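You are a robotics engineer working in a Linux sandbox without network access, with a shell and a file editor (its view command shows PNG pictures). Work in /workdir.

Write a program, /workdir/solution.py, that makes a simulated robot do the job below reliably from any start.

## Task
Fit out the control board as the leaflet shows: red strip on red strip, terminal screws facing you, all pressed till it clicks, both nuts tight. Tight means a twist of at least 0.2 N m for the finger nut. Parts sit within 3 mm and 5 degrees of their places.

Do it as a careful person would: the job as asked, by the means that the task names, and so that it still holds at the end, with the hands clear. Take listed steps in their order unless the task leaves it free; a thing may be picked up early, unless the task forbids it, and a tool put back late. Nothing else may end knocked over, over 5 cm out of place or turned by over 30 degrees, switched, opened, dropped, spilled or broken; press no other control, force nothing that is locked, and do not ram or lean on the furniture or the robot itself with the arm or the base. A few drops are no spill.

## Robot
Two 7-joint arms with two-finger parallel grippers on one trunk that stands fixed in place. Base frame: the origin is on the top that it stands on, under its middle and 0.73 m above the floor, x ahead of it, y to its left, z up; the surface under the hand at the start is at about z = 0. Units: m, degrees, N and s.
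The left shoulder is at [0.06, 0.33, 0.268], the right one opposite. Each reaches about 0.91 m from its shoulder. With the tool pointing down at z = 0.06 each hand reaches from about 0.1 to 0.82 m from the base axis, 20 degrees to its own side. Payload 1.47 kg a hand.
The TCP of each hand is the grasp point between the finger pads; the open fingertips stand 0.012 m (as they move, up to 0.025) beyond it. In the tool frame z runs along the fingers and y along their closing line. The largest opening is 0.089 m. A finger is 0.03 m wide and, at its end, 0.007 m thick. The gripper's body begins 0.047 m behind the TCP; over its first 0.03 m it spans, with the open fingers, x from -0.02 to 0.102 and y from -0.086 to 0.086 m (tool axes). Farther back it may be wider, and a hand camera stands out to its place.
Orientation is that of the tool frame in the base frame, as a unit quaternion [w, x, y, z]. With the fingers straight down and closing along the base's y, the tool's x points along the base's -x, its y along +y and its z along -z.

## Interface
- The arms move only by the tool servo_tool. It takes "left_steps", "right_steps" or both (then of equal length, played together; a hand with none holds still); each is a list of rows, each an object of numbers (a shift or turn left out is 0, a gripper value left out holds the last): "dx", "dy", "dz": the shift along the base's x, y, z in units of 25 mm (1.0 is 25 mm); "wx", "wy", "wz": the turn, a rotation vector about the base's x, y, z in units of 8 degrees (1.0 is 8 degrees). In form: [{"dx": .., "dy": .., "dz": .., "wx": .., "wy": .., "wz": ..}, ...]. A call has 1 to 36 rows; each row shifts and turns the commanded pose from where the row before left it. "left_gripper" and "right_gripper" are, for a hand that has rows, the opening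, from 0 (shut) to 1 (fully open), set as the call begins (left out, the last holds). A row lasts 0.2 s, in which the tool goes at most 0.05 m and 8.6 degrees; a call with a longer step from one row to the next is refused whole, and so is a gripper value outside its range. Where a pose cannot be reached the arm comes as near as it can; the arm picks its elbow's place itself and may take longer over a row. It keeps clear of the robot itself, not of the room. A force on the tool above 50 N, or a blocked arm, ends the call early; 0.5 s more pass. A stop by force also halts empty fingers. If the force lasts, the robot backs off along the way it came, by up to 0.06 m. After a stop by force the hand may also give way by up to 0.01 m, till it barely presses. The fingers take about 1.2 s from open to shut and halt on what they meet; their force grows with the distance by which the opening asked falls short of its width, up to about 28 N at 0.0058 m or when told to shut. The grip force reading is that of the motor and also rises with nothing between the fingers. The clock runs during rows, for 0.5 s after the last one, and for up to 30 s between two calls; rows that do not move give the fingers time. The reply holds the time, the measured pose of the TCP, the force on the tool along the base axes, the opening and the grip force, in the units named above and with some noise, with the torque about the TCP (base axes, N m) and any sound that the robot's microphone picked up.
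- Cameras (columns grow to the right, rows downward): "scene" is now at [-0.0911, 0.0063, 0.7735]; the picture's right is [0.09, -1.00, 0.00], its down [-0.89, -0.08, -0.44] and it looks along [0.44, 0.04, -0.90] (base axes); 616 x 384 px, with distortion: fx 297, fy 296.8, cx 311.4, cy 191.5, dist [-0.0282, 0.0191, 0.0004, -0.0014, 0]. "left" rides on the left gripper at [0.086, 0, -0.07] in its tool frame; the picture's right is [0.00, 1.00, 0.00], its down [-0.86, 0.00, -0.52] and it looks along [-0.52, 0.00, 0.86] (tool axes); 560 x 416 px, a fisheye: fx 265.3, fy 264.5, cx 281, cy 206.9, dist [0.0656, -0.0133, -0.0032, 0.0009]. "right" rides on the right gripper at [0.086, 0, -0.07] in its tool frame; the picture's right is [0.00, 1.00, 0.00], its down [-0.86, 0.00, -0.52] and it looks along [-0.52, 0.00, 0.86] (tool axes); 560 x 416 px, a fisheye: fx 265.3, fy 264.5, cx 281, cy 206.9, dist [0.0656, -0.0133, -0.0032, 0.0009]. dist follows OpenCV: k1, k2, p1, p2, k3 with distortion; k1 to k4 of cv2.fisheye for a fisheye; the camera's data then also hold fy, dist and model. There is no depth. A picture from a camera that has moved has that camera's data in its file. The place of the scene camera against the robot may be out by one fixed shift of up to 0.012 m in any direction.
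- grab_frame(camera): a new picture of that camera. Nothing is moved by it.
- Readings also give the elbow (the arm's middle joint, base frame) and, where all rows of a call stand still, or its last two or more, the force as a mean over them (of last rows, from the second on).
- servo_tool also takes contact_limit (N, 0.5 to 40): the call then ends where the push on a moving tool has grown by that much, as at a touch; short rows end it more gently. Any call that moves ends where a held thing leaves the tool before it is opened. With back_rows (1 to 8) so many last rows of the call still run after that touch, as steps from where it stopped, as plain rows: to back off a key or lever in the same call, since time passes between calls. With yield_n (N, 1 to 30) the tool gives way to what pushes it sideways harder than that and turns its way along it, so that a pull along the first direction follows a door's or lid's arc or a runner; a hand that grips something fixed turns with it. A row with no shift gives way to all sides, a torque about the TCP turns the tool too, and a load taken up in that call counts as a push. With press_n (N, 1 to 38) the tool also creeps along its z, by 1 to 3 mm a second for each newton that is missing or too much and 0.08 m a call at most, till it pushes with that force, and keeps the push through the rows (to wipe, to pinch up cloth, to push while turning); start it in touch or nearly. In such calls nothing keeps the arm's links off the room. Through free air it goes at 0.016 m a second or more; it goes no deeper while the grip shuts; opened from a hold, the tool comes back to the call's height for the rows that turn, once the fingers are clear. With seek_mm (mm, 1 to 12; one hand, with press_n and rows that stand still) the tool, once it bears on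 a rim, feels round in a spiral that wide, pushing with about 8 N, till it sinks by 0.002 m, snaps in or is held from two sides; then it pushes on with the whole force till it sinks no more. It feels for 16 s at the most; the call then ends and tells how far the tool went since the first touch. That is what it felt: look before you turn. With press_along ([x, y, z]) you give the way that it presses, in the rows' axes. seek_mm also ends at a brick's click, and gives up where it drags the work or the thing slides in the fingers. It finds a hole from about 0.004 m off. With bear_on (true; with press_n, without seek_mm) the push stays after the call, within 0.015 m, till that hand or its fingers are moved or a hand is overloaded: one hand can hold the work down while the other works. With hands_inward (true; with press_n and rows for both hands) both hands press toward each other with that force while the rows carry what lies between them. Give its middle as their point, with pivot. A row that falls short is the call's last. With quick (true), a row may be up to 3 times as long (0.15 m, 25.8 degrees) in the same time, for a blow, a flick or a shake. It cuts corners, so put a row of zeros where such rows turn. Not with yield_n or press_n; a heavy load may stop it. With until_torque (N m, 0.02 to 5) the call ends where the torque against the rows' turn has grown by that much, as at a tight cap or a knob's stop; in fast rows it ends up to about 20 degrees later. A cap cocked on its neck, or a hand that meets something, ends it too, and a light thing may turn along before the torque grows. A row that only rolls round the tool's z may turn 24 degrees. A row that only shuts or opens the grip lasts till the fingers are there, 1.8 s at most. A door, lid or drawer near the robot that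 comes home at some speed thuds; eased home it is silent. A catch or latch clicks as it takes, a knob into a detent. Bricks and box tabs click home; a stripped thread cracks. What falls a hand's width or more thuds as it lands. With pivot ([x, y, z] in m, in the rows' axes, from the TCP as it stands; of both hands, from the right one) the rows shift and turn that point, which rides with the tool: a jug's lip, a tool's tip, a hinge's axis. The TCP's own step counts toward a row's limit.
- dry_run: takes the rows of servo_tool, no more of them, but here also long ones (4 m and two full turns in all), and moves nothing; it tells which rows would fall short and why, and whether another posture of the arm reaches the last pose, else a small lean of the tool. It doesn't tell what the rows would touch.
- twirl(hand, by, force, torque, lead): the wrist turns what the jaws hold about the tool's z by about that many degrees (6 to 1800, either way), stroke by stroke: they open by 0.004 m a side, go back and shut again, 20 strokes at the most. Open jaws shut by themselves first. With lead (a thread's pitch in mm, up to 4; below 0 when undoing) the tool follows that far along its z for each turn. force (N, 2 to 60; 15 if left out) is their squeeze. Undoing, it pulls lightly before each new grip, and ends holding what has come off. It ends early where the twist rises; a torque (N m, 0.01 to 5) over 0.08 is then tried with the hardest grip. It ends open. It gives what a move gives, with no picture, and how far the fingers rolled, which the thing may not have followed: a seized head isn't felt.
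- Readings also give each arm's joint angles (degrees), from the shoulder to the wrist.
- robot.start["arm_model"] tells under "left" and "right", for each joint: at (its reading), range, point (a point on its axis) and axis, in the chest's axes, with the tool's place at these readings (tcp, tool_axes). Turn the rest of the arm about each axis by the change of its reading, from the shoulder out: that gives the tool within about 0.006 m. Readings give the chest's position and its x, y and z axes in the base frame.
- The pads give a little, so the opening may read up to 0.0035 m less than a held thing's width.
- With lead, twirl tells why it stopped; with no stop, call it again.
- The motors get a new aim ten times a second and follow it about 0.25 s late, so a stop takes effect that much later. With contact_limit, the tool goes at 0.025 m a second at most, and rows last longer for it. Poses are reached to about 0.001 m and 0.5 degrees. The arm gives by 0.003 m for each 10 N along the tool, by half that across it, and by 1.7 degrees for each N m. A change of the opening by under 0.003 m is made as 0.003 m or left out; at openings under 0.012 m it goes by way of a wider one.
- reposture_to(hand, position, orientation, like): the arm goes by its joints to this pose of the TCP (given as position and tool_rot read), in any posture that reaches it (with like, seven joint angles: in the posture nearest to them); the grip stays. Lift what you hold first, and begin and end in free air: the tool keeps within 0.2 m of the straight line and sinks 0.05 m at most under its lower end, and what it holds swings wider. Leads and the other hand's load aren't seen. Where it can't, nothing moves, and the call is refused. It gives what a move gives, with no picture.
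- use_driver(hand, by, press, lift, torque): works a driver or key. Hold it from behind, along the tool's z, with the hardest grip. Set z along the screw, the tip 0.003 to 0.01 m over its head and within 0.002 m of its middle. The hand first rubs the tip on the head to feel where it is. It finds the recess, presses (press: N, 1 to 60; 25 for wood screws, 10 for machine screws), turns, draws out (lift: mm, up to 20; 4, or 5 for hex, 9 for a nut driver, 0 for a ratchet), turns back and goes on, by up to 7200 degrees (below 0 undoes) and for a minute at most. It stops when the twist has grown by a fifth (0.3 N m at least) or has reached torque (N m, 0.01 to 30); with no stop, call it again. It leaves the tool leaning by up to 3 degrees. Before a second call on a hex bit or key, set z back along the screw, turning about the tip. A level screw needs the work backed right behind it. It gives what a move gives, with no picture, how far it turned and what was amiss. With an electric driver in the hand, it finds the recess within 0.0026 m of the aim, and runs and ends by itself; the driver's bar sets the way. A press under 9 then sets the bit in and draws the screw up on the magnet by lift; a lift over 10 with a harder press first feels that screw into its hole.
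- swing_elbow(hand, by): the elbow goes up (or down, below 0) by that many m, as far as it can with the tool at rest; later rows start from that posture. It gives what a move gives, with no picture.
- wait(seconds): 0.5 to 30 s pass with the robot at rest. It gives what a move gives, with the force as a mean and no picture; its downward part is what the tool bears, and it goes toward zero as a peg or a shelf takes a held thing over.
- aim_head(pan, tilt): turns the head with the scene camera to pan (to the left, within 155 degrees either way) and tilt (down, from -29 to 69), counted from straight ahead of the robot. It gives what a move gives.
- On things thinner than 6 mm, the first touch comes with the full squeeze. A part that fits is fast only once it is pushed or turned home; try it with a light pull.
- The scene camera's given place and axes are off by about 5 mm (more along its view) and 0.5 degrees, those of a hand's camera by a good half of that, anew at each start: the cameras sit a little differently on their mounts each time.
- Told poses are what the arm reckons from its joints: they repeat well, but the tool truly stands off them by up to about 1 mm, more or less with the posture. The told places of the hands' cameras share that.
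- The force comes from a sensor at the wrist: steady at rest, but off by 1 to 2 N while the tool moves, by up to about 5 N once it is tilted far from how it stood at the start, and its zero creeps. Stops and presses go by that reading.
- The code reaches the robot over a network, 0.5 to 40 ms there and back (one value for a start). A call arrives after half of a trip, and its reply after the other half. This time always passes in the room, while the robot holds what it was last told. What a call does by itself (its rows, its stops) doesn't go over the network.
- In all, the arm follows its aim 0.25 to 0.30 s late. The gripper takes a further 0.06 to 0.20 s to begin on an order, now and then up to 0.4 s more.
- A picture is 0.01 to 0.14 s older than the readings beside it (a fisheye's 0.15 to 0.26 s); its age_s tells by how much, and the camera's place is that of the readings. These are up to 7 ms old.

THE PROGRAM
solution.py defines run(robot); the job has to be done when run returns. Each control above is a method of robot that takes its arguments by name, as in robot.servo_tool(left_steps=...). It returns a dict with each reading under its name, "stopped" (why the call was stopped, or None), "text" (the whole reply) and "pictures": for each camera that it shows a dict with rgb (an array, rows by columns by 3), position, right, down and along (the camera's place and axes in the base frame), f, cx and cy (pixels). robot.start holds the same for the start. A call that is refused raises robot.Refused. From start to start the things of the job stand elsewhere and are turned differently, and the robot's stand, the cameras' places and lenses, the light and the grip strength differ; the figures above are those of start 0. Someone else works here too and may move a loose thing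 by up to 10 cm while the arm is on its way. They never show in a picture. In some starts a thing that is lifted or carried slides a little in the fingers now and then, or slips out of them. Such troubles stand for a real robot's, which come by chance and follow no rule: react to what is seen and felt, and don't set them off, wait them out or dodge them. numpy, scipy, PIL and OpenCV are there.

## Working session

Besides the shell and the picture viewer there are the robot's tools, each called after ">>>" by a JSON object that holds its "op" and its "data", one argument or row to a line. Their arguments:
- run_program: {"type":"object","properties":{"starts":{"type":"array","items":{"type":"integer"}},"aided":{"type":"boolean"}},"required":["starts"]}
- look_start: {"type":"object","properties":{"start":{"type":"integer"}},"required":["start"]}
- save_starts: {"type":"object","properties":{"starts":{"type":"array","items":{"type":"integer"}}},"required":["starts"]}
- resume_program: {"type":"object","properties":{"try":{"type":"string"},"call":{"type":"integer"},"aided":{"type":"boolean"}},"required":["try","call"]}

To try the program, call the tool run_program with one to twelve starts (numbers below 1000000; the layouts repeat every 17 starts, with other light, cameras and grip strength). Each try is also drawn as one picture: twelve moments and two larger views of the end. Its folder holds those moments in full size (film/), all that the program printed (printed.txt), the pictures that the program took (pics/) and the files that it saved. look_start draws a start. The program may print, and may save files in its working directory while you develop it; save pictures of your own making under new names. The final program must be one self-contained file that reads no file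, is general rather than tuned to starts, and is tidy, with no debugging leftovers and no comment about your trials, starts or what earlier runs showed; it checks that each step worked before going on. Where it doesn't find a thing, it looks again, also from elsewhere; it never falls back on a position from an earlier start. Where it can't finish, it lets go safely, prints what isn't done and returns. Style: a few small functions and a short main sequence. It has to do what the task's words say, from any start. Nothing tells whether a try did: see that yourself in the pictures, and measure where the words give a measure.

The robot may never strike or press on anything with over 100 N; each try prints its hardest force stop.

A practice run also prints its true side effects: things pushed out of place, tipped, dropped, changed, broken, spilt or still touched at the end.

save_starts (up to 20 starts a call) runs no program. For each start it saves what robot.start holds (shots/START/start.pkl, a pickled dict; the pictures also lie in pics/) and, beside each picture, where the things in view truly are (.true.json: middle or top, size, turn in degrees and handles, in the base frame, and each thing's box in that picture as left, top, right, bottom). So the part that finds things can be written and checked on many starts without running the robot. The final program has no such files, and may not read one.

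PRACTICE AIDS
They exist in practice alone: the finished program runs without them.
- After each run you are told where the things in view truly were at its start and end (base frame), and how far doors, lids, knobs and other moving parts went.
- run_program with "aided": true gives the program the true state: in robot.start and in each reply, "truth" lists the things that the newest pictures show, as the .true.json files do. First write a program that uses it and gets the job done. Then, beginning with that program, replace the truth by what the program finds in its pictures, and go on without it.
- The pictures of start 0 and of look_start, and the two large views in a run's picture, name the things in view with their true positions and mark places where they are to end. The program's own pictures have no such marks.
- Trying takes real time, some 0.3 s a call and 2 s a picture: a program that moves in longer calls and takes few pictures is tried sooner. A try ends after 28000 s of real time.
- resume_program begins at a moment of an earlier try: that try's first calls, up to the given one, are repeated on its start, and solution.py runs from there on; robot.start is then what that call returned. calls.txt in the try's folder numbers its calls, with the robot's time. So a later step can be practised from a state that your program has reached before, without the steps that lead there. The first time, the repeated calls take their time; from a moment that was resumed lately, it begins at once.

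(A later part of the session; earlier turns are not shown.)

```bash
cd /workdir/dev; cat src/i_fit.py src/j_main.py hook.py mk.sh x10.py
```

```text
# ---------------------------------------------------------------- fitting the parts

PECKS = sorted(itertools.product(np.arange(-2, 3) * 0.7 * MM, np.arange(-2, 3) * MM), key=norm)[:13]
NUT_TORQUE, LEAST_TORQUE = 0.3, 0.225  # N m: the twist that is asked for, and the least that will do
THREAD_PITCH, NUT_TRAVEL = 1.0, 2070    # mm; degrees from the start of the thread down to the bridge


def track_board(bench, arm, point):
    """Corrects the board's pose from a picture of the place round a point. Tells how far the point was out."""
    view, before = arm.look(), bench.board
    wide, close = Patch(view, point, 0.1, Z, 0.0012), Patch(view, point, 0.07)
    for patch in (wide, close):
        patch.usable &= ~grow(patch.render([arm.held.item] if arm.load else [])[0] > 0, 3)
    whole = Shape([solid.moved(placed) for shape, placed in bench.fitted for solid in shape.solids])
    _, match, placed = best(search(wide, whole, [before], slide=0.02))
    if match > 0.4:
        pivot = pose(before[:3, :3], point)
        bench.board = refine([close], [(whole, placed)], pivot, (3, 3, 0, 0, 0, 2)) @ placed
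    else:
        for hand in (arm, arm.other):
            hand.park()
        bench.board = spot_board(bench)
    bench.redraw()
    return norm(carry(bench.board @ inv(before), point) - point) if match > 0.4 else math.inf


def line_up(bench, arm, socket):
    """Brings the held part over its socket. Gives the socket, turned as the part will sit in it."""
    kind, grip = arm.load
    for _ in range(4):
        options = seatings(arm, kind, grip, arm.opening, bench.board @ socket)
        if not options:
            raise Trouble(f'the {arm.side} hand cannot bring the {kind.name} to its place')
        turned = socket @ options[0][1]
        arm.travel(shift(z=HOVER) @ bench.board @ turned @ inv(grip), settle=3)
        arm.check_load()
        if track_board(bench, arm, carry(bench.board, socket[:3, 3])) < 5 * MM:
            return turned
    raise Trouble('the board is not where it was seen')


def level(arm, seat):
    """How many millimetres the held part stands over its seat."""
    return (arm.held.pose - seat)[2, 3] / MM


def enter(arm, seat, rim, lead):
    """Dabs the part onto the rim of its socket at one point after another, till it sinks in by more than its lead."""
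    goal = seat @ inv(arm.load[1])
    if arm.feel_to(shift(z=(rim + 4) * MM) @ goal, step=0.005) > 2 * MM:
        raise Trouble(f'something is in the way of the {arm.load[0].name}')
    arm.link.clicked = False
    for peck in PECKS[:7] + PECKS:
        arm.glide(shift(*peck, (rim + 2) * MM) @ goal, settle=1, step=0.012)
        under = shift(*peck, (rim - 4) * MM) @ goal
        if arm.move(under, 0.0015, 3) and not arm.link.clicked:
            break
        arm.aim = under
        if arm.link.clicked or level(arm, seat) < rim - lead:
            return
        rim = max(rim, level(arm, seat))
        arm.glide(shift(*peck, (rim + 2) * MM) @ goal, settle=0, step=0.003)
    raise Trouble(f'the {arm.load[0].name} does not go into its place')


def press_home(arm, seat):
    """Presses ever harder, easing off once in between, till the part clicks and stays home as the fingers open."""
    for force in (10, 20, 28, 1, 22, 34):
        arm.press(force)
        if arm.link.clicked:
            arm.press(4)
            arm.set_opening(arm.opening + RELEASE)
            if arm.link.clicked:
                return
            arm.set_opening(0)
        elif norm((arm.held.pose - seat)[:2, 3]) > 3.5 * MM:
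            break
    arm.press(1)
    raise Trouble(f'the {arm.load[0].name} does not click home')


def slide_home(arm, seat):
    """Lowers the part along the studs till it rests."""
    arm.feel_to(shift(z=(2 - level(arm, seat)) * MM) @ arm.aim)
    arm.press(5)
    arm.press(1, 3)
    if abs(level(arm, seat)) > 3:
        raise Trouble(f'the {arm.load[0].name} does not come to rest at its place')


def is_tight(stopped):
    """Whether the reason for which the twirling has ended tells of enough twist."""
    slipped = re.search(r'about (\d*\.\d+) N m', stopped)
    return 'torque asked' in stopped or bool(slipped) and float(slipped[1]) > LEAST_TORQUE


def screw_home(arm, seat):
    """Starts the nut on its thread and turns it, in a deep grip, till it is down and tight; takes it off if it jams."""
    arm.press(4)
    arm.servo([{'wz': -2}] * 6 + [{}], press_n=4)
    arm.press(1, 4)
    deep, width = NUT.grips[0]
    start, rolled, stops = arm.tool[:3, 3] - (arm.load[1] - deep)[2, 3] * Z, 0, []
    arm.load = NUT, deep
    while rolled < 2 * NUT_TRAVEL and len(stops) < 3:
        arm.set_opening(width + 0.008)
        arm.move(pose(arm.aim[:3, :3], start - min(rolled, NUT_TRAVEL) / 360 * THREAD_PITCH * MM * Z), 0.004, 2)
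        reply = arm.twirl(by=720, force=15 + 10 * len(stops), torque=NUT_TORQUE, lead=THREAD_PITCH)
        rolled += abs(reply['fingers rolled'])
        arm.check_load()
        if reply['stopped']:
            if rolled > 0.75 * NUT_TRAVEL and is_tight(reply['stopped']):
                return
            stops.append(reply['stopped'])
    for _ in range(3):
        arm.twirl(by=-1080, force=25, lead=-THREAD_PITCH)
        if arm.reading('grip_force') > 8:
            break
    else:
        arm.load = None
    raise Trouble(f'the nut does not go down and come tight: {stops}')


@dataclass
class Step:
    kind: Kind
    place: tuple  # of the part's foot in the board's frame (mm)
    rim: float    # how far over that place the part meets the rim of its socket (mm)
    lead: float   # how much lower it must get, under a light push, to be in (mm)
    finish: object

    @property
    def socket(self):
        return shift(*np.array(self.place) * MM)


LEAFLET = (
    [Step(kind, (*place, 12.3), 6.5, 2.6, press_home)
     for kind, place in zip([BLUE_DRIVER] * 4 + [GOLD_DRIVER] * 2, DRIVER_SOCKETS)]
    + [Step(RADIO, (*RADIO_SOCKET, 12.3), 6.3, 0.6, press_home)]
    + [Step(kind, (*place, 12.4), 5.9, 0.6, press_home) for kind, place in zip(FUSES, FUSE_SOCKETS)]
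    + [Step(TERMINAL, (*place, 10.5), 7.2, 1.6, press_home) for place in TERMINAL_SOCKETS]
    + [Step(PILLAR, (*place, RAIL_TOP), STUD_TOP - RAIL_TOP, 2, slide_home) for place in STUDS]
    + [Step(BRIDGE, (STUDS[0][0], 0, 40.4), STUD_TOP - 40.4, 1.6, slide_home)]
    + [Step(NUT, (*place, 44.2), STUD_TOP - 44.2, 0.8, screw_home) for place in STUDS])


def fit_part(bench, step):
    arm = fetch(bench, step.kind, bench.board @ step.socket)
    socket = line_up(bench, arm, step.socket)
    seat, released = bench.board @ socket, arm.opening + RELEASE
    with arm.retreating(arm.aim, released):
        enter(arm, seat, step.rim, step.lead)
        step.finish(arm, seat)
    bench.fitted.append((step.kind.shape, socket))
    bench.redraw()
    with contextlib.suppress(Trouble):
        let_go(arm, released)


# ---------------------------------------------------------------- the job

ATTEMPTS = 14


def empty_hands(bench, seat):
    """Puts down what the hands hold after a step has gone wrong; a lost part calls for new pictures of the table."""
    bench.link.call('wait', seconds=1)
    for arm in bench.arms:
        arm.aim = arm.tool
        if arm.room(arm.joints, arm.opening) < 0.005:
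            arm.break_free()
        if arm.load and arm.opening < 2 * MM:
            arm.load, bench.views = None, []
        if arm.load:
            set_down(bench, arm, seat)


def persist(bench, task, step=None):
    """Does a task, from the beginning again whenever something goes wrong."""
    name = step.kind.name if step else 'survey of the table'
    for attempt in range(ATTEMPTS):
        try:
            if attempt:
                empty_hands(bench, step and bench.board @ step.socket)
            if attempt % 4 == 3:
                bench.views = []
                withdraw(bench)
            return task()
        except Exception as trouble:
            print(f'{name}: {trouble}')
    raise Trouble(f'{ATTEMPTS} attempts at the {name} have failed')


def withdraw(bench):
    """Parks both hands clear of the work."""
    for arm in bench.arms * 2:
        try:
            arm.park()
        except Trouble:
            arm.break_free()


def run(robot):
    bench, steps = Bench(robot), list(LEAFLET)
    try:
        persist(bench, lambda: prepare(bench))
        while steps:
            persist(bench, lambda: fit_part(bench, steps[0]), steps[0])
            steps.pop(0)
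    except Trouble as trouble:
        print(f'Stopped: {trouble}. Not fitted: {", ".join(step.kind.name for step in steps)}.')
        with contextlib.suppress(Trouble):
            empty_hands(bench, None)
    withdraw(bench)


# ======== development hook (not part of the final program)
import pickle as _pk, time as _tm, sys as _sys, io as _io, zlib as _zl
np.set_printoptions(precision=3, suppress=True, linewidth=200)
cv2.setNumThreads(1)
_say, _detail, _troubles = print, open('detail.txt', 'w'), []
def print(*a, **k):
    _say(*a, file=_detail, flush=True)
    if _sys.exc_info()[0] not in (None, Trouble): _say('  ', __import__('traceback').format_exc().replace('\n', '\n   '), file=_detail, flush=True); a = ('BUG', *a)
    if not str(a[0]).startswith((' ', '[')): _troubles.append(' '.join(map(str, a)))
class Recorder:
    def __init__(self, robot):
        self.r, self.Refused, self.start = robot, robot.Refused, robot.start
        self.f = open('log.pkl', 'wb'); self.t0 = _tm.time(); self.truth = robot.start.get('truth'); self.tag = ''; self.things = {}; self.n = 0
        self.put('start', {}, robot.start)
    def put(self, name, args, reply):
        fr = _sys._getframe(2); stack = []
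        while fr and len(stack) < 12:
            stack.append(fr.f_code.co_name); fr = fr.f_back
        reply = dict(reply)
        reply['pictures'] = {k: {**p, 'rgb': cv2.imencode('.png', np.asarray(p['rgb']))[1]} for k, p in (reply.get('pictures') or {}).items()}
        _pk.dump(dict(name=name, args=args, reply=reply, real=_tm.time() - self.t0, cpu=_tm.process_time(), stack=stack, tag=self.tag, n=self.n), self.f); self.f.flush()
    def note(self, what, **data):
        _pk.dump(dict(name='note', what=what, data=data, tag=self.tag, n=self.n), self.f); self.f.flush()
    def __getattr__(self, name):
        def call(**args):
            self.n += 1
            try: reply = getattr(self.r, name)(**args)
            except self.Refused as e:
                self.put(name, args, dict(refused=str(e))); raise
            if reply.get('truth') is not None: self.truth = reply['truth']
            self.put(name, args, reply); return reply
        return call
_NAMED = {**{k.name: k for k in KINDS}, **{k.name + '.s': k.shape for k in KINDS}, 'BOARD': BOARD, 'TRAY': TRAY}
def _name(o): return next(k for k, v in _NAMED.items() if v is o)
def checkpoint(bench, label):
    t = bench.terrain; rec = bench.link.robot
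    d = dict(board=bench.board, fitted=[(_name(s), p) for s, p in bench.fitted], scenery=[(_name(s), p) for s, p in bench.scenery], visited=bench.visited,
             parts=[(p.kind.name, p.pose) for p in bench.parts], misses=bench.misses, strange=t.strange > 0, loose=t.loose, n=rec.n,
             rng=bench.chance.bit_generator.state, aims=[a.aim for a in bench.arms], lying=[a.lying for a in bench.arms], arms=[(a.eye, a.load and (a.load[0].name, a.load[1])) for a in bench.arms], readings={k: v for k, v in bench.link.readings.items() if k not in ('pictures',)})
    if getattr(bench, '_saved', None) is not bench.views:
        bench._saved, bench._vf = bench.views, f'views_{rec.n}.pkl'
        open(bench._vf, 'wb').write(_zl.compress(_pk.dumps([{**v.__dict__, 'rgb': v.rgb.astype(np.float16)} for v in bench.views]), 1))
    d['views'] = bench._vf
    open(f'cp_{label}.pkl', 'wb').write(_zl.compress(_pk.dumps(d), 1))
    print(f'[{label}] call {rec.n} t={bench.link.readings["time_s"]:.0f} real={_tm.time() - rec.t0:.0f} cpu={_tm.process_time():.0f}', flush=True)
def restore(bench, folder, label, readings=False):
    d = _pk.loads(_zl.decompress(open(f'{folder}/cp_{label}.pkl', 'rb').read()))
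    bench.board, bench.visited, bench.misses = d['board'], d['visited'], d['misses']
    bench.fitted, bench.scenery = ([(_NAMED[s], p) for s, p in d[k]] for k in ('fitted', 'scenery'))
    bench.parts = [Part(_NAMED[k], p) for k, p in d['parts']]
    bench.redraw(); bench.terrain.set_strange(d['strange']); bench.terrain.loose = d['loose']
    for a, (eye, load) in zip(bench.arms, d['arms']): a.eye, a.load = eye, load and (_NAMED[load[0]], load[1])
    bench.views = []
    for v in _pk.loads(_zl.decompress(open(f'{folder}/{d["views"]}', 'rb').read())):
        w = View.__new__(View); w.__dict__.update(v); w.rgb = w.rgb.astype(np.float32); bench.views.append(w)
    if readings: bench.link.readings = d['readings']
    return d
def _sheet(name, patches, *scenes):
    rows = []
    for scene in ((), *scenes):
        row = []
        for P in patches:
            k = max(1, 300 // P.size); im = np.clip(cv2.resize(P.rgb * (.5 + .5 * P.usable[..., None]).astype(np.float32), None, fx=k, fy=k, interpolation=cv2.INTER_CUBIC), 0, 255)
            im = (255 * (im / 255) ** .7).astype(np.uint8)[:, :, ::-1].copy()
            if scene:
                t = P.render(scene, k)[0]; e = (t != np.roll(t, 1, 0)) | (t != np.roll(t, 1, 1)); im[e] = im[e] * .4 + np.array([255, 255, 0]) * .6
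            row.append(cv2.resize(im, (300, 300), interpolation=cv2.INTER_AREA))
        rows.append(np.hstack(row))
    cv2.imwrite(name, np.hstack(rows), [cv2.IMWRITE_JPEG_QUALITY, 90])
_gauge = gauge
def gauge(holder, views, *a, **k):
    before = holder.load[1]; rec = holder.link.robot
    rec.note('gauge', side=holder.side, kind=holder.load[0].name, grip=before, hands=[(x.tool, x.opening) for x in (holder, holder.other)], eyes={x.side: x.eye for x in (holder, holder.other)})
    try: return _gauge(holder, views, *a, **k)
    finally:
        if holder.load:
            kind, grip = holder.load; c = pose(place=carry(before, kind.shape.middle))
            print('   gauge', rec.n, holder.side, offset(c, grip @ inv(before) @ c).round(1))
            _sheet(f'g_{rec.n:04d}.jpg', [Patch(v, holder.held.middle, kind.shape.radius * 1.8, past_fingers=False) for v in views], [holder.held.item, holder.fingers, holder.other.fingers])
_take = take
def take(bench, arm, hold, part):
    print('   take', bench.link.robot.n, part.kind.name, (part.middle / MM).round(), arm.side, hold.purpose, 'pitch', round(math.degrees(math.asin(hold.tool[2, 0]))), flush=True)
    return _take(bench, arm, hold, part)
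_study = study
def study(bench, point, kind, rigour):
    views, g = _study(bench, point, kind, rigour)
    print('   study', bench.link.robot.n, kind.name, (point / MM).round(), 'views', len(views), [(p.kind.name[:6], round(p.score), round(float(p.match), 2)) for p in g[:3]])
    return views, g
_drag = drag
def drag(bench, arm, hold, part):
    print('   drag', bench.link.robot.n, part.kind.name, (part.middle / MM).round(), arm.side)
    return _drag(bench, arm, hold, part)
def _wrap(name, before=None, after=None):
    f = globals()[name]
    def g(*a, **k):
        ctx = before(*a, **k) if before else None; out = ok = None
        try: out = f(*a, **k); ok = True; return out
        finally:
            if after: after(ctx, ok, out, *a, **k)
    globals()[name] = g
def _st(arm, seat):
    d = (arm.held.pose - seat)[:3, 3] / MM
    return f'{d.round(1)} tool{(arm.tool[:3, :2].T @ d).round(1)} F{arm.reading("ft_force").round(0)} o{arm.opening / MM:.1f}'
_wrap('enter', lambda arm, *a: arm.link.robot.n, lambda n, ok, out, arm, seat, *a: print('   enter', n, arm.side, 'ok' if ok else 'FAIL', 'pecks', (arm.link.robot.n - n + 1) // 3, _st(arm, seat), flush=True))
def _fin(n, ok, out, arm, seat): print('   finish', n, 'ok' if ok else 'FAIL', 'calls', arm.link.robot.n - n, arm.load and _st(arm, seat), flush=True)
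for _n in ('press_home', 'slide_home', 'screw_home'):
    _old = globals()[_n]; _wrap(_n, lambda arm, *a: arm.link.robot.n, _fin)
    for _s in LEAFLET:
        if _s.finish is _old: _s.finish = globals()[_n]
_last = {}
def _keep(ctx, ok, out, *a, **k): _last['search'] = out and out[:2]
_wrap('best', None, _keep)
def _tb(b, ok, out, bench, arm, point):
    rec = bench.link.robot; rec.note('board', pose=bench.board, side=arm.side, load=arm.load and (arm.load[0].name, arm.load[1]), eye=arm.eye)
    at = pose(b[:3, :3], point); print('   track', rec.n, offset(at, bench.board @ inv(b) @ at)[[0, 1, 5]].round(1), 'match', round(_last['search'][1], 2), flush=True)
_wrap('track_board', lambda bench, *a: bench.board, _tb)
def _cp(bench, task, step=None): step and checkpoint(bench, f's{next(i for i, s in enumerate(LEAFLET) if s is step)}')
_wrap('persist', _cp)
def _prep(ctx, ok, out, bench): bench.link.robot.note('prepared', board=bench.board, eyes={a.side: a.eye for a in bench.arms})
_wrap('prepare', None, _prep)
_run = run
def run(robot):
    robot = Recorder(robot)
    try: _run(robot)
    finally:
        _say(len(_troubles), 'troubles;', _troubles and _troubles[-1][:150], 'calls', robot.n, 'real', round(_tm.time() - robot.t0), 'cpu', round(_tm.process_time()), 'MB', __import__('resource').getrusage(0).ru_maxrss // 1024)
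        print('[END] calls', robot.n, 'real', round(_tm.time() - robot.t0), 'cpu', round(_tm.process_time()))
#!/bin/bash
# usage: mk.sh [extra dev files]
cd /workdir/dev; cat src/*.py "$@" > ../solution.py

# ---- stress test of the recovery: parts are let go on purpose (development only)
import random as _rnd
ATTEMPTS = 7; LEAFLET = [LEAFLET[k] for k in (6, 12, 13, 14, 15, 16, 17)]
_x = dict(pending=0, rng=None)
def _drop(arm):
    _x['pending'] -= 1
    print('   DROP', arm.link.robot.n, arm.load[0].name, (arm.held.middle / MM).round(), flush=True)
    arm.set_opening(arm.opening + 0.012); arm.set_opening(0)
    raise Trouble('TEST drop')
_swing = Arm.swing_to
def _swing_to(self, goal, joints):
    if self.load and _x['pending'] > 0 and _x['rng'].random() < 0.55:
        mid = self.joints + _x['rng'].uniform(0.3, 1) * (joints - self.joints)
        _swing(self, self.chain(mid)[0], mid); _drop(self)
    _swing(self, goal, joints)
Arm.swing_to = _swing_to
_enter0 = enter
def enter(arm, *a):
    if _x['pending'] > 0:
        arm.glide(shift(_x['rng'].uniform(-.012, .012), _x['rng'].uniform(-.012, .012)) @ turn(Z, 0) @ arm.aim); _drop(arm)
    return _enter0(arm, *a)
_persist0 = persist
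def persist(bench, task, step=None):
    if _x['rng'] is None: _x['rng'] = _rnd.Random(str(bench.link.readings['right_position']) + str(bench.link.readings['left_position']))
    if step:
        k = next(i for i, s in enumerate(LEAFLET) if s is step)
        _x['pending'] = int(_x['rng'].random() < {2: .7, 3: .7, 4: 1, 5: .7, 6: .7}.get(k, 0))
    try: return _persist0(bench, task, step)
    except Trouble as t:
        print('GAVE UP', t)
        with contextlib.suppress(Trouble): empty_hands(bench, None)
```

```bash
cd /workdir/runs; for s in 18 20 22 23 24 25 26 28 29; do echo "== $s"; cat 026_start$s/printed.txt | tail -2 | cut -c1-250; grep -v "^   " 026_start$s/detail.txt | awk '/^\[/{l=$1" "$3; next}{print l": "$0}' | grep -v "TEST drop" | cut -c1-200; done; ls 026_start23 | head -30; tail -15 026_start23/detail.txt
```

```text
== 18
5 troubles; finger nut: the finger nut has left the right hand calls 697 real 2692 cpu 398 MB 1438
[s2] 149: pillar: the pillar has left the left hand
[s5] 429: finger nut: something is in the way of the finger nut
[s6] 575: finger nut: the finger nut has left the right hand
== 20
19 troubles; finger nut: the left hand fell short: out of reach calls 1485 real 5182 cpu 914 MB 1346
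[s0] 74: radio module: no loose radio module is to be found
[s0] 74: radio module: reposture_to was refused: it found no way there; nothing moved
[s3] 474: pillar: the right fingers shut to 0.0 mm, not to 14.0 mm
[s5] 721: finger nut: the finger nut has left the left hand
[s5] 721: finger nut: the finger nut has left the right hand
[s5] 721: finger nut: the right hand finds no clear way
[s5] 721: finger nut: the right hand finds no clear way
[s5] 721: finger nut: the finger nut does not go into its place
[s5] 721: finger nut: the finger nut does not go into its place
[s5] 721: finger nut: the finger nut does not go into its place
[s5] 721: GAVE UP 7 attempts at the finger nut have failed
[s6] 1192: finger nut: the left fingers shut to 13.9 mm, not to 25.7 mm
[s6] 1192: finger nut: the hands find no place to meet
[s6] 1192: finger nut: too little of the finger nut stands out of the fingers
[s6] 1192: finger nut: too little of the finger nut stands out of the fingers
[s6] 1192: finger nut: the left hand fell short: out of reach
== 22
5 troubles; finger nut: TEST drop calls 918 real 3655 cpu 671 MB 915
== 23
== 24
8 troubles; finger nut: the nut does not go down and come tight: [] calls 1370 real 5637 cpu 998 MB 1105
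[s3] 258: pillar: the fingers met something on their way to the pillar
[s3] 258: pillar: the fingers met something on their way to the pillar
[s6] 1107: finger nut: the nut does not go down and come tight: []
== 25
5 troubles; finger nut: the finger nut is no longer where it was seen calls 691 real 2550 cpu 368 MB 423
[s2] 149: pillar: the pillar does not go into its place
[s6] 514: finger nut: the finger nut is no longer where it was seen
== 26
8 troubles; finger nut: reposture_to was refused: it found no way there; nothing moved calls 822 real 3278 cpu 560 MB 425
[s0] 71: radio module: the radio module is no longer where it was seen
[s4] 375: fan bridge: reposture_to was refused: it found no way there; nothing moved
[s4] 375: fan bridge: the right hand finds no clear way
[s5] 489: finger nut: too little of the finger nut stands out of the fingers
[s5] 489: finger nut: reposture_to was refused: it found no way there; nothing moved
== 28
15 troubles; finger nut: the right fingers shut to 0.0 mm, not to 25.7 mm calls 1403 real 5350 cpu 1091 MB 1374
[s0] 71: radio module: the right hand was stopped: stopped (right hand): the held thing left the tool; the commanded pose is now the measured one
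[s3] 379: pillar: the left fingers shut to 0.0 mm, not to 14.0 mm
[s3] 379: pillar: the right fingers shut to 0.0 mm, not to 14.0 mm
[s3] 379: pillar: the pictures of the pillar do not agree
[s3] 379: pillar: the right fingers shut to 0.0 mm, not to 14.0 mm
[s3] 379: pillar: the left fingers shut to 0.0 mm, not to 14.0 mm
[s3] 379: pillar: the fingers met something on their way to the pillar
[s3] 379: GAVE UP 7 attempts at the pillar have failed
[s5] 1008: finger nut: the left hand was stopped: stopped (left hand): the held thing left the tool; the commanded pose is now the measured one
[s6] 1160: finger nut: the right fingers shut to 0.0 mm, not to 25.7 mm
== 29
6 troubles; finger nut: the finger nut has left the right hand calls 593 real 2260 cpu 279 MB 422
: survey of the table: the right hand finds no clear way
: survey of the table: the right hand finds no clear way
: survey of the table: the right hand finds no clear way
[s6] 484: finger nut: the finger nut has left the right hand
calls.txt
cp_s0.pkl
cp_s1.pkl
cp_s2.pkl
cp_s3.pkl
cp_s4.pkl
detail.txt
film
film.png
g_0119.jpg
g_0126.jpg
log.pkl
pics
printed.txt
solution.py
views_71.pkl
   study 174 pillar [583. 239.   7.] views 1 [('pillar', 371, 0.87), ('pillar', 101, 0.66), ('pillar', 101, 0.66)]
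   take 179 pillar [578. 237.  13.] left move pitch -22
   study 192 pillar [355. 240.  13.] views 1 [('pillar', 428, 0.72), ('pillar', 250, 0.66), ('pillar', 250, 0.66)]
   take 196 pillar [355. 240.  13.] left fit pitch 0
   track 204 [-0.8  0.3  0.2] match 0.81
   enter 204 left ok pecks 1 [ 0.1  0.3 34.3] tool[0. 0.] F[-0.  0.  0.] o14.0
   finish 207 ok calls 3 [-0.3  0.9 -0.7] tool[-0.9  0.3] F[ 1. -1.  1.] o14.0
[s4] call 212 t=392 real=604 cpu=99
   study 215 fan bridge [273. 270.   7.] views 1 [('fan br', 9967, 0.89), ('fan br', 4850, 0.78)]
   take 221 fan bridge [275. 271.   7.] right fit pitch 0
   track 229 [ 0.5 -0.9 -0.8] match 0.75
   DROP 230 fan bridge [384.  26.  99.]
fan bridge: TEST drop
   study 276 fan bridge [458.  29.   7.] views 2 [('fan br', 28386, 0.83), ('fan br', 14021, 0.71)]
   take 281 fan bridge [457.  28.   7.] left pass pitch -22
```

```bash
cd /workdir/dev; cat lib.py calls.py; python3 calls.py 26 23 280 300
```

```text
import pickle,time,glob,os,sys,json
for _f in sorted(glob.glob('/workdir/dev/src/*.py')): exec(compile(open(_f).read(),_f,'exec'))
np.set_printoptions(precision=3,suppress=True,linewidth=200); cv2.setNumThreads(1)
class FakeRobot:
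    Refused=Exception
    def __init__(s,start): s.start=start
def fake(s=0):
    link=Link(FakeRobot(pickle.load(open(f'/workdir/shots/{s}/start.pkl','rb')))); t=Terrain(); L,R=Arm(link,'left',t),Arm(link,'right',t); L.other,R.other=R,L; return L,R
def overlay(P,items,scale=4,edges=True):
    im=np.clip(cv2.resize(P.rgb*(.5+.5*P.usable[...,None]).astype(np.float32),None,fx=scale,fy=scale,interpolation=cv2.INTER_CUBIC),0,255); im=(255*(im/255)**.8).astype(np.uint8)[:,:,::-1].copy()
    if edges and items:
        t=P.render(items,scale)[0]; e=(t!=np.roll(t,1,0))|(t!=np.roll(t,1,1)); im[e]=(im[e]*.35+np.array([255,255,0])*.65)
    return im
def label(im,t,size=None):
    if size: im=cv2.resize(im,(size,size),interpolation=cv2.INTER_AREA if im.shape[0]>size else cv2.INTER_LINEAR)
    for i,l in enumerate(t.split('\n')):
        cv2.putText(im,l,(3,14+15*i),0,.45,(0,0,0),3); cv2.putText(im,l,(3,14+15*i),0,.45,(255,255,255),1)
    return im
def tile(ims,out,cols,size=None):
    size=size or max(i.shape[0] for i in ims); ims=[cv2.resize(i,(size,size),interpolation=cv2.INTER_AREA if i.shape[0]>size else cv2.INTER_LINEAR) for i in ims]
    while len(ims)%cols: ims.append(ims[0]*0)
    cv2.imwrite('/workdir/v/'+out,np.vstack([np.hstack(ims[i:i+cols]) for i in range(0,len(ims),cols)]))
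def readlog(run,start="*"):
    f=open(glob.glob(f'/workdir/runs/{run:03d}_start{start}/log.pkl')[0],'rb'); out=[]
    while True:
        try: out.append(pickle.load(f))
        except Exception: return out
        e=out[-1]
        if e['name']=='grab_frame' and 'refused' not in e['reply']: e['reply']={**last,**e['reply']}
        elif e['name']!='note' and 'time_s' in e['reply']: last=e['reply']
def toview(e,eye=None):
    cam=e['args']['camera']; p=dict(e['reply']['pictures'][cam]); p['rgb']=cv2.imdecode(p['rgb'],1); r=e['reply']
    camera=pose(Rotation.from_matrix(np.c_[p['right'],p['down'],p['along']]).as_matrix(),p['position'])
    if cam=='scene': v=View(p,camera)
    else:
        tool=pose((camera@inv(CAMERA_MOUNT))[:3,:3],r[cam+'_position']); v=View(p,tool@(CAMERA_MOUNT if eye is None else eye[cam]),tool,r[cam+'_opening'])
    v.side=cam; v.truth=r.get('truth'); v.raw=p['rgb']; v.read=r; v.tag=e['tag']; return v
def frames(log,tag=None): return [e for e in log if e['name']=='grab_frame' and (tag is None or e['tag']==tag)]
def calib(run,st):
    f=f'/workdir/v/cal_{run}_{st}.pkl'
    if os.path.exists(f): return pickle.load(open(f,'rb'))
    log=readlog(run,st); board=[e for e in log if e['name']=='note' and e['what']=='board'][0]['data']['pose']; eye={}
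    for sd in ('right','left'):
        V=[toview(e) for e in frames(log,'cal') if e['args']['camera']==sd]; t=time.time()
        eye[sd],board=calibrate(V,board); print(st,sd,offset(pose(),eye[sd]@inv(CAMERA_MOUNT)),board[:2,3]*1000,round(bearing(board[:,0]),2),round(time.time()-t))
    pickle.dump((eye,board),open(f,'wb')); return eye,board
NAMES={'blue motor driver':BLUE_DRIVER,'gold motor driver':GOLD_DRIVER,'radio module':RADIO,'ten amp fuse':FUSES[0],'fifteen amp fuse':FUSES[1],'twenty amp fuse':FUSES[2],'terminal block':TERMINAL,'bridge pillar':PILLAR,'fan bridge':BRIDGE,'finger nut':NUT}
RUNS=[(8,3),(8,5),(8,12)]+[(9,s) for s in (1,2,4,7,9,10,13,14,15)]
def offline(run,st,mapit=True):
    eye,board=calib(run,st); log=readlog(run,st); b=Bench(FakeRobot(log[0]['reply'])); b.board=board; b.fitted=[(BOARD,pose())]; b.redraw(); b.log=log; b.eye=eye
    for a in b.arms:
        a.eye=eye[a.side]; j=a.posture(a.home); r=b.link.readings; r[a.side+'_joint angles']=j; r[a.side+'_position']=a.home[:3,3]; r[a.side+'_tool_rot']=np.roll(Rotation.from_matrix(a.home[:3,:3]).as_quat(),1)
    b.views=[toview(e,eye) for e in frames(log,'survey')]
    b.truth={}
    for v in b.views:
        for t in v.truth or []: b.truth[t['name'],tuple(t['centre'])]=t
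    b.truth=list(b.truth.values())
    if mapit: find_tray(b); map_strange(b); map_loose(b,b.views)
    return b
def truepose(t):
    kind=NAMES[t['name']]; y=t['yaw']
    r,a={BLUE_DRIVER:(0,90),GOLD_DRIVER:(0,90),RADIO:(0,90),BRIDGE:(0,90),TERMINAL:(0,90)}.get(kind,(0,-90))
    pl=kind.resting(kind.rests[r],y+a); return shift(*(np.array(t['centre'])-carry(pl,kind.shape.middle))[:2],.004*(t['centre'][2]-carry(pl,kind.shape.middle)[2]>.003))@pl
def seat_of(b,kind):
    x,y,z={BLUE_DRIVER:(34,42,12.3),GOLD_DRIVER:(34,-70,12.3),RADIO:(-6,-42,12.3),TERMINAL:(-40,-42,10.5),PILLAR:(34,96,14.4),BRIDGE:(34,0,40.4),NUT:(34,-96,44.2)}.get(kind,(-36,46,12.4))
    return b.board@shift(x*MM,y*MM,z*MM)
KN={k.name:k for k in KINDS}
def gauge_cases(run,st):
    log=readlog(run,st); out=[]
    for i,e in enumerate(log):
        if e['name']=='note' and e['what']=='gauge':
            d=e['data']; fr=[x for x in log[i-2:i] if x['name']=='grab_frame']
            if len(fr)<2: continue
            tool=d['hands'][0][0]; c=carry(tool@d['grip'],KN[d['kind']].shape.middle)
            T=[t for x in fr for t in x['reply'].get('truth') or [] if norm(np.array(t['centre'])-c)<.015]
            out.append(dict(id=f'{run}:{st}:{e["n"]}',frames=fr,truth=T[0] if T else None,second='gauge' in [x.get('what') for x in log[i-10:i]],**d))
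    return out
import zlib
class Halt(BaseException): pass
class Replayer:
    class Refused(Exception): pass
    def __init__(s,log,n,until):
        s.E={e['n']:e for e in log if e['name']!='note'}; s.n=n; s.until=until; s.start=s.reply(max(k for k in s.E if k<=n and 'time_s' in s.E[k]['reply']))
    def reply(s,n):
        r=dict(s.E[n]['reply']); r['pictures']={k:{**p,'rgb':cv2.imdecode(p['rgb'],1)} for k,p in r.get('pictures',{}).items()}; return r
    def __getattr__(s,name):
        def call(**a):
            s.n+=1
            if s.n>s.until or s.n not in s.E or s.E[s.n]['name']!=name: raise Halt(f'{s.n} {name} {s.E.get(s.n,{}).get("name")}')
            if 'refused' in s.E[s.n]['reply']: raise s.Refused(s.E[s.n]['reply']['refused'])
            return s.reply(s.n)
        return call
_NAMED = {**{k.name: k for k in KINDS}, **{k.name + '.s': k.shape for k in KINDS}, 'BOARD': BOARD, 'TRAY': TRAY}
def at_step(run,st,k,until=10**9,log=None):
    """bench at the checkpoint before step k, with a robot that replays the log"""
    folder=f'/workdir/runs/{run:03d}_start{st}'; d=pickle.loads(zlib.decompress(open(f'{folder}/cp_s{k}.pkl','rb').read())); log=log or readlog(run,st)
    b=Bench(Replayer(log,d['n'],until)); b.log=log
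    b.board,b.visited,b.misses=d['board'],d['visited'],d['misses']
    b.fitted,b.scenery=([(_NAMED[s],p) for s,p in d[x]] for x in('fitted','scenery')); b.parts=[Part(_NAMED[x],p) for x,p in d['parts']]
    b.redraw(); b.terrain.set_strange(d['strange']); b.terrain.loose=d['loose']
    for a,(eye,load) in zip(b.arms,d['arms']): a.eye=eye
    if 'rng' in d: b.chance.bit_generator.state=d['rng']
    for a,aim in zip(b.arms,d.get('aims',())): a.aim=aim
    for v in pickle.loads(zlib.decompress(open(f'{folder}/{d["views"]}','rb').read())):
        w=View.__new__(View); w.__dict__.update(v); w.rgb=w.rgb.astype(np.float32); b.views.append(w)
    return b
def goto(b,n):
    r=b.link.robot; r.n=n; b.link.readings=r.reply(max(k for k in r.E if k<=n and 'time_s' in r.E[k]['reply']))
    for a in b.arms: a.aim=a.tool
def locals_of(name):
    tb=sys.exc_info()[2]; out=None
    while tb:
        if tb.tb_frame.f_code.co_name==name: out=tb.tb_frame.f_locals
        tb=tb.tb_next
    return out
def terrain_pic(b,out,marks=()):
    t=b.terrain; im=np.uint8(np.dstack([np.clip(t.known*4000,0,255),t.loose*255,np.clip(t.strange*1500,0,255)]))
    for p in marks: c=t.cells(np.asarray(p)); cv2.circle(im,(int(c[1]),int(c[0])),6,(255,255,255),2)
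    cv2.imwrite('/workdir/v/'+out,cv2.resize(im[::-1,::-1][150:,100:-100],None,fx=.7,fy=.7,interpolation=cv2.INTER_AREA))
from lib import *
log=readlog(int(sys.argv[1]),sys.argv[2]); a,b=int(sys.argv[3]),int(sys.argv[4])
for e in log:
    if e['name']!='note' and a<=e['n']<=b:
        r=e['reply']; A=e['args']; sd=A.get('hand') or A.get('camera') or ('left' if 'left_steps' in A else 'right')
        st=[s for s in e['stack'] if s not in('call','servo','<module>','run','_run_code','_run_module_code','run_path','picture','_run_module_as_main')]
        if 'refused' in r: print(e['n'],e['name'],r); continue
        if sd=='scene' or 'time_s' not in r: continue
        print(e['n'],f"{r['time_s']:.1f}",sd[0],'<'.join(st[:3]),len(A.get(sd+'_steps',[])),(np.array(r[sd+'_position'])*1000).round(1),np.round(r.get(sd+'_mean force',r[sd+'_ft_force']),1),round(r[sd+'_opening']*1000,1),(r.get('stopped') or '')[:40],r.get('sound',''))
        if len(sys.argv)>5: print(r['text'])
280 552.5 l move<glide<travel 6 [449.6  59.4  67.8] [-0.2 -0.6 -0.2] 78.8  
281 552.5 l look<aim<fetch 0 [449.6  59.4  67.8] [-0.2 -0.6 -0.2] 78.8  
282 559.2 l move<glide<take 3 [449.5  60.   56. ] [-0.6 -0.5 -0.2] 50.0  
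283 561.3 l move<feel_to<take 8 [449.5  60.   28.3] [-0.4 -0.2  0.2] 50.0  
284 563.2 l set_opening<squeeze<take 1 [449.5  60.   28.4] [-0.6 -0.4  0.2] 44.0  
285 564.3 l move<take<take 3 [449.2  59.5  36.8] [-0.6 -0.8 -0.7] 44.0  
286 565.7 l move<glide<take 4 [448.7  59.8  73.1] [-0.5 -0.5 -1.3] 44.0  
287 568.3 l move<glide<travel 3 [448.4  60.3 152.8] [-0.6 -0.7 -0.9] 44.0  
288 571.1 l swing_to<_swing_to<travel 0 [ 375.7 -239.7  155. ] [-1.1 -0.5  0.2] 44.0  
289 572.2 l move<glide<travel 3 [ 375.5 -239.6  155.1] [-0.9 -0.6  0.2] 44.0  
290 573.5 r move<glide<travel 3 [ 269.6 -579.5  419.1] [ 0.4 -0.6  0.5] 88.4  
291 575.1 r swing_to<_swing_to<swing_to 0 [ 285.6 -377.9  359.2] [ 0.3 -0.6  0.9] 88.4  
292 576.6 r swing_to<_swing_to<swing_to 0 [ 306.4 -323.7  418.2] [ 0.1 -0.1  0.4] 88.4  
293 578.9 r move<glide<travel 9 [ 306.5 -323.8  168.5] [ 0.  -0.2  0.8] 88.4  
294 580.4 r move<glide<hand_over 5 [ 325.7 -301.3  173.9] [0.3 0.  0.5] 75.6  
295 580.4 l look<hand_over<fetch 0 [ 375.4 -239.6  155. ] [-1.1 -0.6  0. ] 44.0  
296 580.4 r look<hand_over<fetch 0 [ 325.7 -301.3  173.9] [0.3 0.  0.5] 75.6  
```

```bash
cd /workdir/dev; export OMP_NUM_THREADS=1 OPENBLAS_NUM_THREADS=1; grep -n "gauge" ../runs/026_start*/detail.txt | awk '{print $1,$3,$4}' | tr '\n' ';' | cut -c1-1500; echo; sed -n '/\[s5\]/,$p' ../runs/026_start24/detail.txt | cut -c1-170; python3 calls.py 26 24 1296 1318
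```

```text
../runs/026_start18/detail.txt:11: 125 right;../runs/026_start18/detail.txt:12: 132 left;../runs/026_start18/detail.txt:25: 272 left;../runs/026_start18/detail.txt:26: 279 right;../runs/026_start18/detail.txt:44: 395 right;../runs/026_start18/detail.txt:45: 402 left;../runs/026_start20/detail.txt:32: 399 right;../runs/026_start20/detail.txt:33: 406 left;../runs/026_start20/detail.txt:55: 586 right;../runs/026_start20/detail.txt:56: 593 left;../runs/026_start20/detail.txt:68: 702 right;../runs/026_start20/detail.txt:69: 709 left;../runs/026_start20/detail.txt:125: 1348 right;../runs/026_start20/detail.txt:129: 1379 right;../runs/026_start20/detail.txt:136: 1450 right;../runs/026_start20/detail.txt:137: 1457 left;../runs/026_start22/detail.txt:14: 161 right;../runs/026_start22/detail.txt:15: 168 left;../runs/026_start22/detail.txt:39: 397 right;../runs/026_start22/detail.txt:40: 404 left;../runs/026_start22/detail.txt:56: 528 right;../runs/026_start22/detail.txt:57: 535 left;../runs/026_start22/detail.txt:68: 615 right;../runs/026_start22/detail.txt:69: 622 left;../runs/026_start23/detail.txt:11: 119 right;../runs/026_start23/detail.txt:12: 126 left;../runs/026_start24/detail.txt:13: 141 right;../runs/026_start24/detail.txt:14: 148 left;../runs/026_start24/detail.txt:92: 884 left;../runs/026_start24/detail.txt:93: 891 right;../runs/026_start24/detail.txt:105: 982 right;../runs/026_start24/detail.txt:106: 989 left;../runs/026_start24/detail.txt:118: 1080 right;../runs/026_start2

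[s5] call 1004 t=2114 real=3630 cpu=835
   study 1007 finger nut [330. 183.   7.] views 1 [('finger', 449, 0.78), ('finger', 365, 0.78), ('finger', 354, 0.76)]
   take 1014 finger nut [329. 185.   7.] right fit pitch 0
   track 1022 [ 0.9 -0.8 -0. ] match 0.77
   DROP 1023 finger nut [365.  24. 102.]
finger nut: TEST drop
   study 1064 finger nut [297.  58.   7.] views 1 [('finger', 595, 0.84), ('finger', 560, 0.82), ('finger', 518, 0.82)]
   take 1067 finger nut [298.  59.   7.] right pass pitch 0
   gauge 1080 right [ 0.2  0.5 -0.3  0.2  1.   0.3]
   gauge 1087 left [ 0.4 -0.  -1.2 -0.  -0.3  0. ]
   track 1090 [-0.8  0.7  0.2] match 0.76
   enter 1090 left ok pecks 1 [1.  0.1 6.9] tool[ 0.8 -0.6] F[1. 3. 5.] o26.0
   finish 1093 ok calls 12 [0.6 0.7 0.6] tool[-0.7 -0.6] F[1. 0. 0.] o38.8
[s6] call 1107 t=2460 real=4115 cpu=869
   study 1110 finger nut [122. 227.   7.] views 1 [('finger', 572, 0.88), ('finger', 537, 0.9), ('finger', 511, 0.85)]
   take 1115 finger nut [125. 229.   7.] left move pitch -31
   study 1128 finger nut [265. 150.   7.] views 1 [('finger', 514, 0.83), ('finger', 426, 0.83), ('finger', 416, 0.85)]
   take 1135 finger nut [265. 150.   7.] right fit pitch 0
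   track 1143 [-0.4 -0.2 -0. ] match 0.76
   DROP 1144 finger nut [ 374. -173.  103.]
finger nut: TEST drop
   study 1221 finger nut [-48. -40.  10.] views 2 []
   study 1224 finger nut [ 185. -433.   13.] views 1 [('blue d', 317, 0.64), ('blue d', 265, 0.5), ('blue d', 221, 0.54)]
   study 1269 finger nut [ 377. -140.   51.] views 3 [('finger', 728, 0.9), ('finger', 686, 0.89)]
   take 1273 finger nut [ 375. -138.   56.] left fit pitch 0
   track 1281 [0.1 0.4 0.1] match 0.78
   enter 1281 left ok pecks 1 [0.  0.3 5.2] tool[-0.   0.1] F[1. 1. 0.] o26.0
   finish 1284 FAIL calls 22 [0.  0.5 7.3] tool[ 0.7 -0.2] F[1. 1. 1.] o25.6
finger nut: the nut does not go down and come tight: []
   study 1321 finger nut [280.  90.   7.] views 1 [('finger', 471, 0.83), ('finger', 439, 0.8), ('finger', 433, 0.81)]
   take 1324 finger nut [280.  92.   7.] left pass pitch 0
   gauge 1338 left [-0.5 -0.6 -0.3  0.6 -0.7  0.7]
   gauge 1345 right [-0.6  0.  -1.3 -0.   0.7  0. ]
   track 1348 [-0.8 -0.5 -0.3] match 0.73
   enter 1348 right ok pecks 1 [-0.3 -0.3  6.1] tool[-0.5  0.1] F[-4. -2.  6.] o26.0
   finish 1351 ok calls 12 [ 0.2  0.4 -0. ] tool[0.4 0.2] F[-1. -1.  1.] o38.8
[END] calls 1370 real 5637 cpu 998
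1296 2976.5 l twirl<screw_home<g 0 [ 375.4 -175.    74.5] [0.7 0.6 0.6] 38.8  
1297 2977.5 l set_opening<screw_home<g 1 [ 375.3 -175.    74.5] [0.8 0.6 0.2] 34.0  
1298 2979.0 l move<screw_home<g 5 [ 375.7 -176.    68.6] [-0.3  4.7  9. ] 34.9  
1299 3029.6 l twirl<screw_home<g 0 [ 375.4 -175.1   74.7] [0.9 0.2 0.6] 38.8  
1300 3030.6 l set_opening<screw_home<g 1 [ 375.4 -175.1   74.7] [0.8 0.4 0.6] 34.0  
1301 3032.2 l move<screw_home<g 5 [ 375.6 -176.3   68.4] [0.2 4.5 9. ] 34.9  
1302 3083.0 l twirl<screw_home<g 0 [ 375.3 -176.    74.3] [1.  0.2 0.5] 38.8  
1303 3084.0 l set_opening<screw_home<g 1 [ 375.4 -176.    74.3] [0.9 0.5 0.5] 34.0  
1304 3085.6 l move<screw_home<g 5 [ 375.5 -176.5   68.6] [0.5 3.1 8.6] 34.4  
1305 3137.2 l twirl<screw_home<g 0 [ 375.  -176.3   74.6] [0.8 0.8 0.8] 38.8  
1306 3147.4 l twirl<screw_home<g 0 [ 375.2 -175.7   80.3] [0.7 1.1 0.6] 25.6 it has come off its thread and is still  
1307 3150.8 l move<retreating<__exit__ 24 [ 376.1 -175.5  100. ] [0.8 0.8 0.3] 25.6  
1308 3152.3 r empty_hands<persist<g 0 [ 270.  -580.1  330.1] [-1.3 -1.2  0.4] 88.3  
1309 3158.4 l move<glide<travel 1 [ 375.8 -176.6  104.4] [0.7 0.8 0.5] 25.6  
1310 3161.3 l swing_to<_swing_to<swing_to 0 [422.1  19.4  60.6] [ 4.  -0.2  2.1] 25.6 stopped (left hand): the force on the to 
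1311 3166.2 l move<glide<travel 2 [419.7  19.5 106.8] [1.1 1.  0.2] 25.6  
1312 3167.0 l move<glide<travel 1 [422.5  19.2 109.3] [0.4 0.6 0. ] 25.6  
1313 3169.2 l swing_to<_swing_to<travel 0 [279.3  90.1 109.5] [0.7 0.5 0.5] 26.0  
1314 3170.2 l move<glide<travel 2 [279.2  89.3  74.1] [0.7 0.4 0.5] 26.0  
1315 3173.3 l move<feel_to<set_down 12 [278.9  89.3  33.5] [0.9 0.8 1.2] 26.0 stopped in row 12 (left hand): the force 
1316 3174.4 l move<feel_to<set_down 7 [278.8  89.3  33.5] [0.6 1.  1.1] 26.0 stopped in row 3 (left hand): the force  
1317 3175.6 l set_opening<let_go<set_down 1 [278.8  89.3  33.4] [0.8 0.8 0.7] 36.0  
1318 3176.9 l move<glide<let_go 4 [278.4  89.   78.4] [0.9 0.8 0.2] 36.0  
```

```bash
cd /workdir/dev; export OMP_NUM_THREADS=1 OPENBLAS_NUM_THREADS=1; head -5 ../runs/026_start29/detail.txt; python3 calls.py 26 29 0 16; head -20 ../runs/026_start29/calls.txt | cut -c1-200
```

```text
survey of the table: the right hand finds no clear way
survey of the table: the right hand finds no clear way
survey of the table: the right hand finds no clear way
[s0] call 90 t=143 real=176 cpu=22
   study 93 radio module [ 373. -485.    7.] views 1 [('15 A f', 537, 0.88), ('15 A f', 380, 0.69), ('radio ', 305, 0.69)]
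0 0.0 r  0 [ 512.6 -352.8  271.2] [0. 0. 0.] 88.8  
1 1.3 l move<glide<unfold 3 [446.6 121.3 340.3] [ 0.2  0.3 -0.1] 88.8  
2 2.5 r move<glide<unfold 3 [ 512.4 -353.1  340.7] [0.1 0.  0.1] 88.8  
3 6.2 l swing_to<_swing_to<travel 0 [269.7 580.2 329.9] [0.  0.  0.2] 88.8  
4 7.8 r empty_hands<persist<g 0 [ 512.4 -352.8  340.4] [0.1 0.1 0.1] 88.8  
5 8.6 l move<glide<unfold 1 [269.8 580.1 339.9] [ 0.  -0.2  0. ] 88.8  
6 9.3 r move<glide<unfold 1 [ 512.4 -352.8  340.4] [0.1 0.1 0.1] 88.8  
7 10.1 l move<glide<travel 1 [269.8 579.2 330.7] [ 0.  -0.1  0.2] 88.8  
8 11.7 r empty_hands<persist<g 0 [ 512.4 -352.8  340.4] [0.2 0.1 0.1] 88.8  
9 12.5 l move<glide<unfold 1 [269.8 579.3 339. ] [ 0.  -0.1  0. ] 88.8  
10 13.3 r move<glide<unfold 1 [ 512.4 -352.8  340.4] [0.2 0.  0.1] 88.8  
11 14.0 l move<glide<travel 1 [270.1 580.2 329.4] [0.  0.  0.1] 88.8  
12 15.7 r empty_hands<persist<g 0 [ 512.4 -352.8  340.4] [0.2 0.1 0.1] 88.8  
13 19.5 r move<feel_to<break_free 16 [ 476.3 -293.1  332.8] [0.1 0.1 0. ] 88.8  
14 23.1 r move<feel_to<break_free 15 [ 439.8 -232.2  325.3] [0.  0.2 0. ] 88.8  
15 23.9 l move<glide<unfold 1 [270.1 580.4 340. ] [0.1 0.  0. ] 88.8  
16 24.7 r move<glide<unfold 1 [ 440.1 -232.4  340. ] [-0.1  0.   0.2] 88.8  
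1 1.3 s servo_tool
2 2.5 s servo_tool
3 6.2 s reposture_to
4 7.8 s wait
5 8.6 s servo_tool
6 9.3 s servo_tool
7 10.1 s servo_tool
8 11.7 s wait
9 12.5 s servo_tool
10 13.3 s servo_tool
11 14.0 s servo_tool
12 15.7 s wait
13 19.5 s servo_tool
14 23.1 s servo_tool
15 23.9 s servo_tool
16 24.7 s servo_tool
17 25.4 s servo_tool
18 26.3 s servo_tool
19 28.4 s reposture_to
20 30.4 s reposture_to
```

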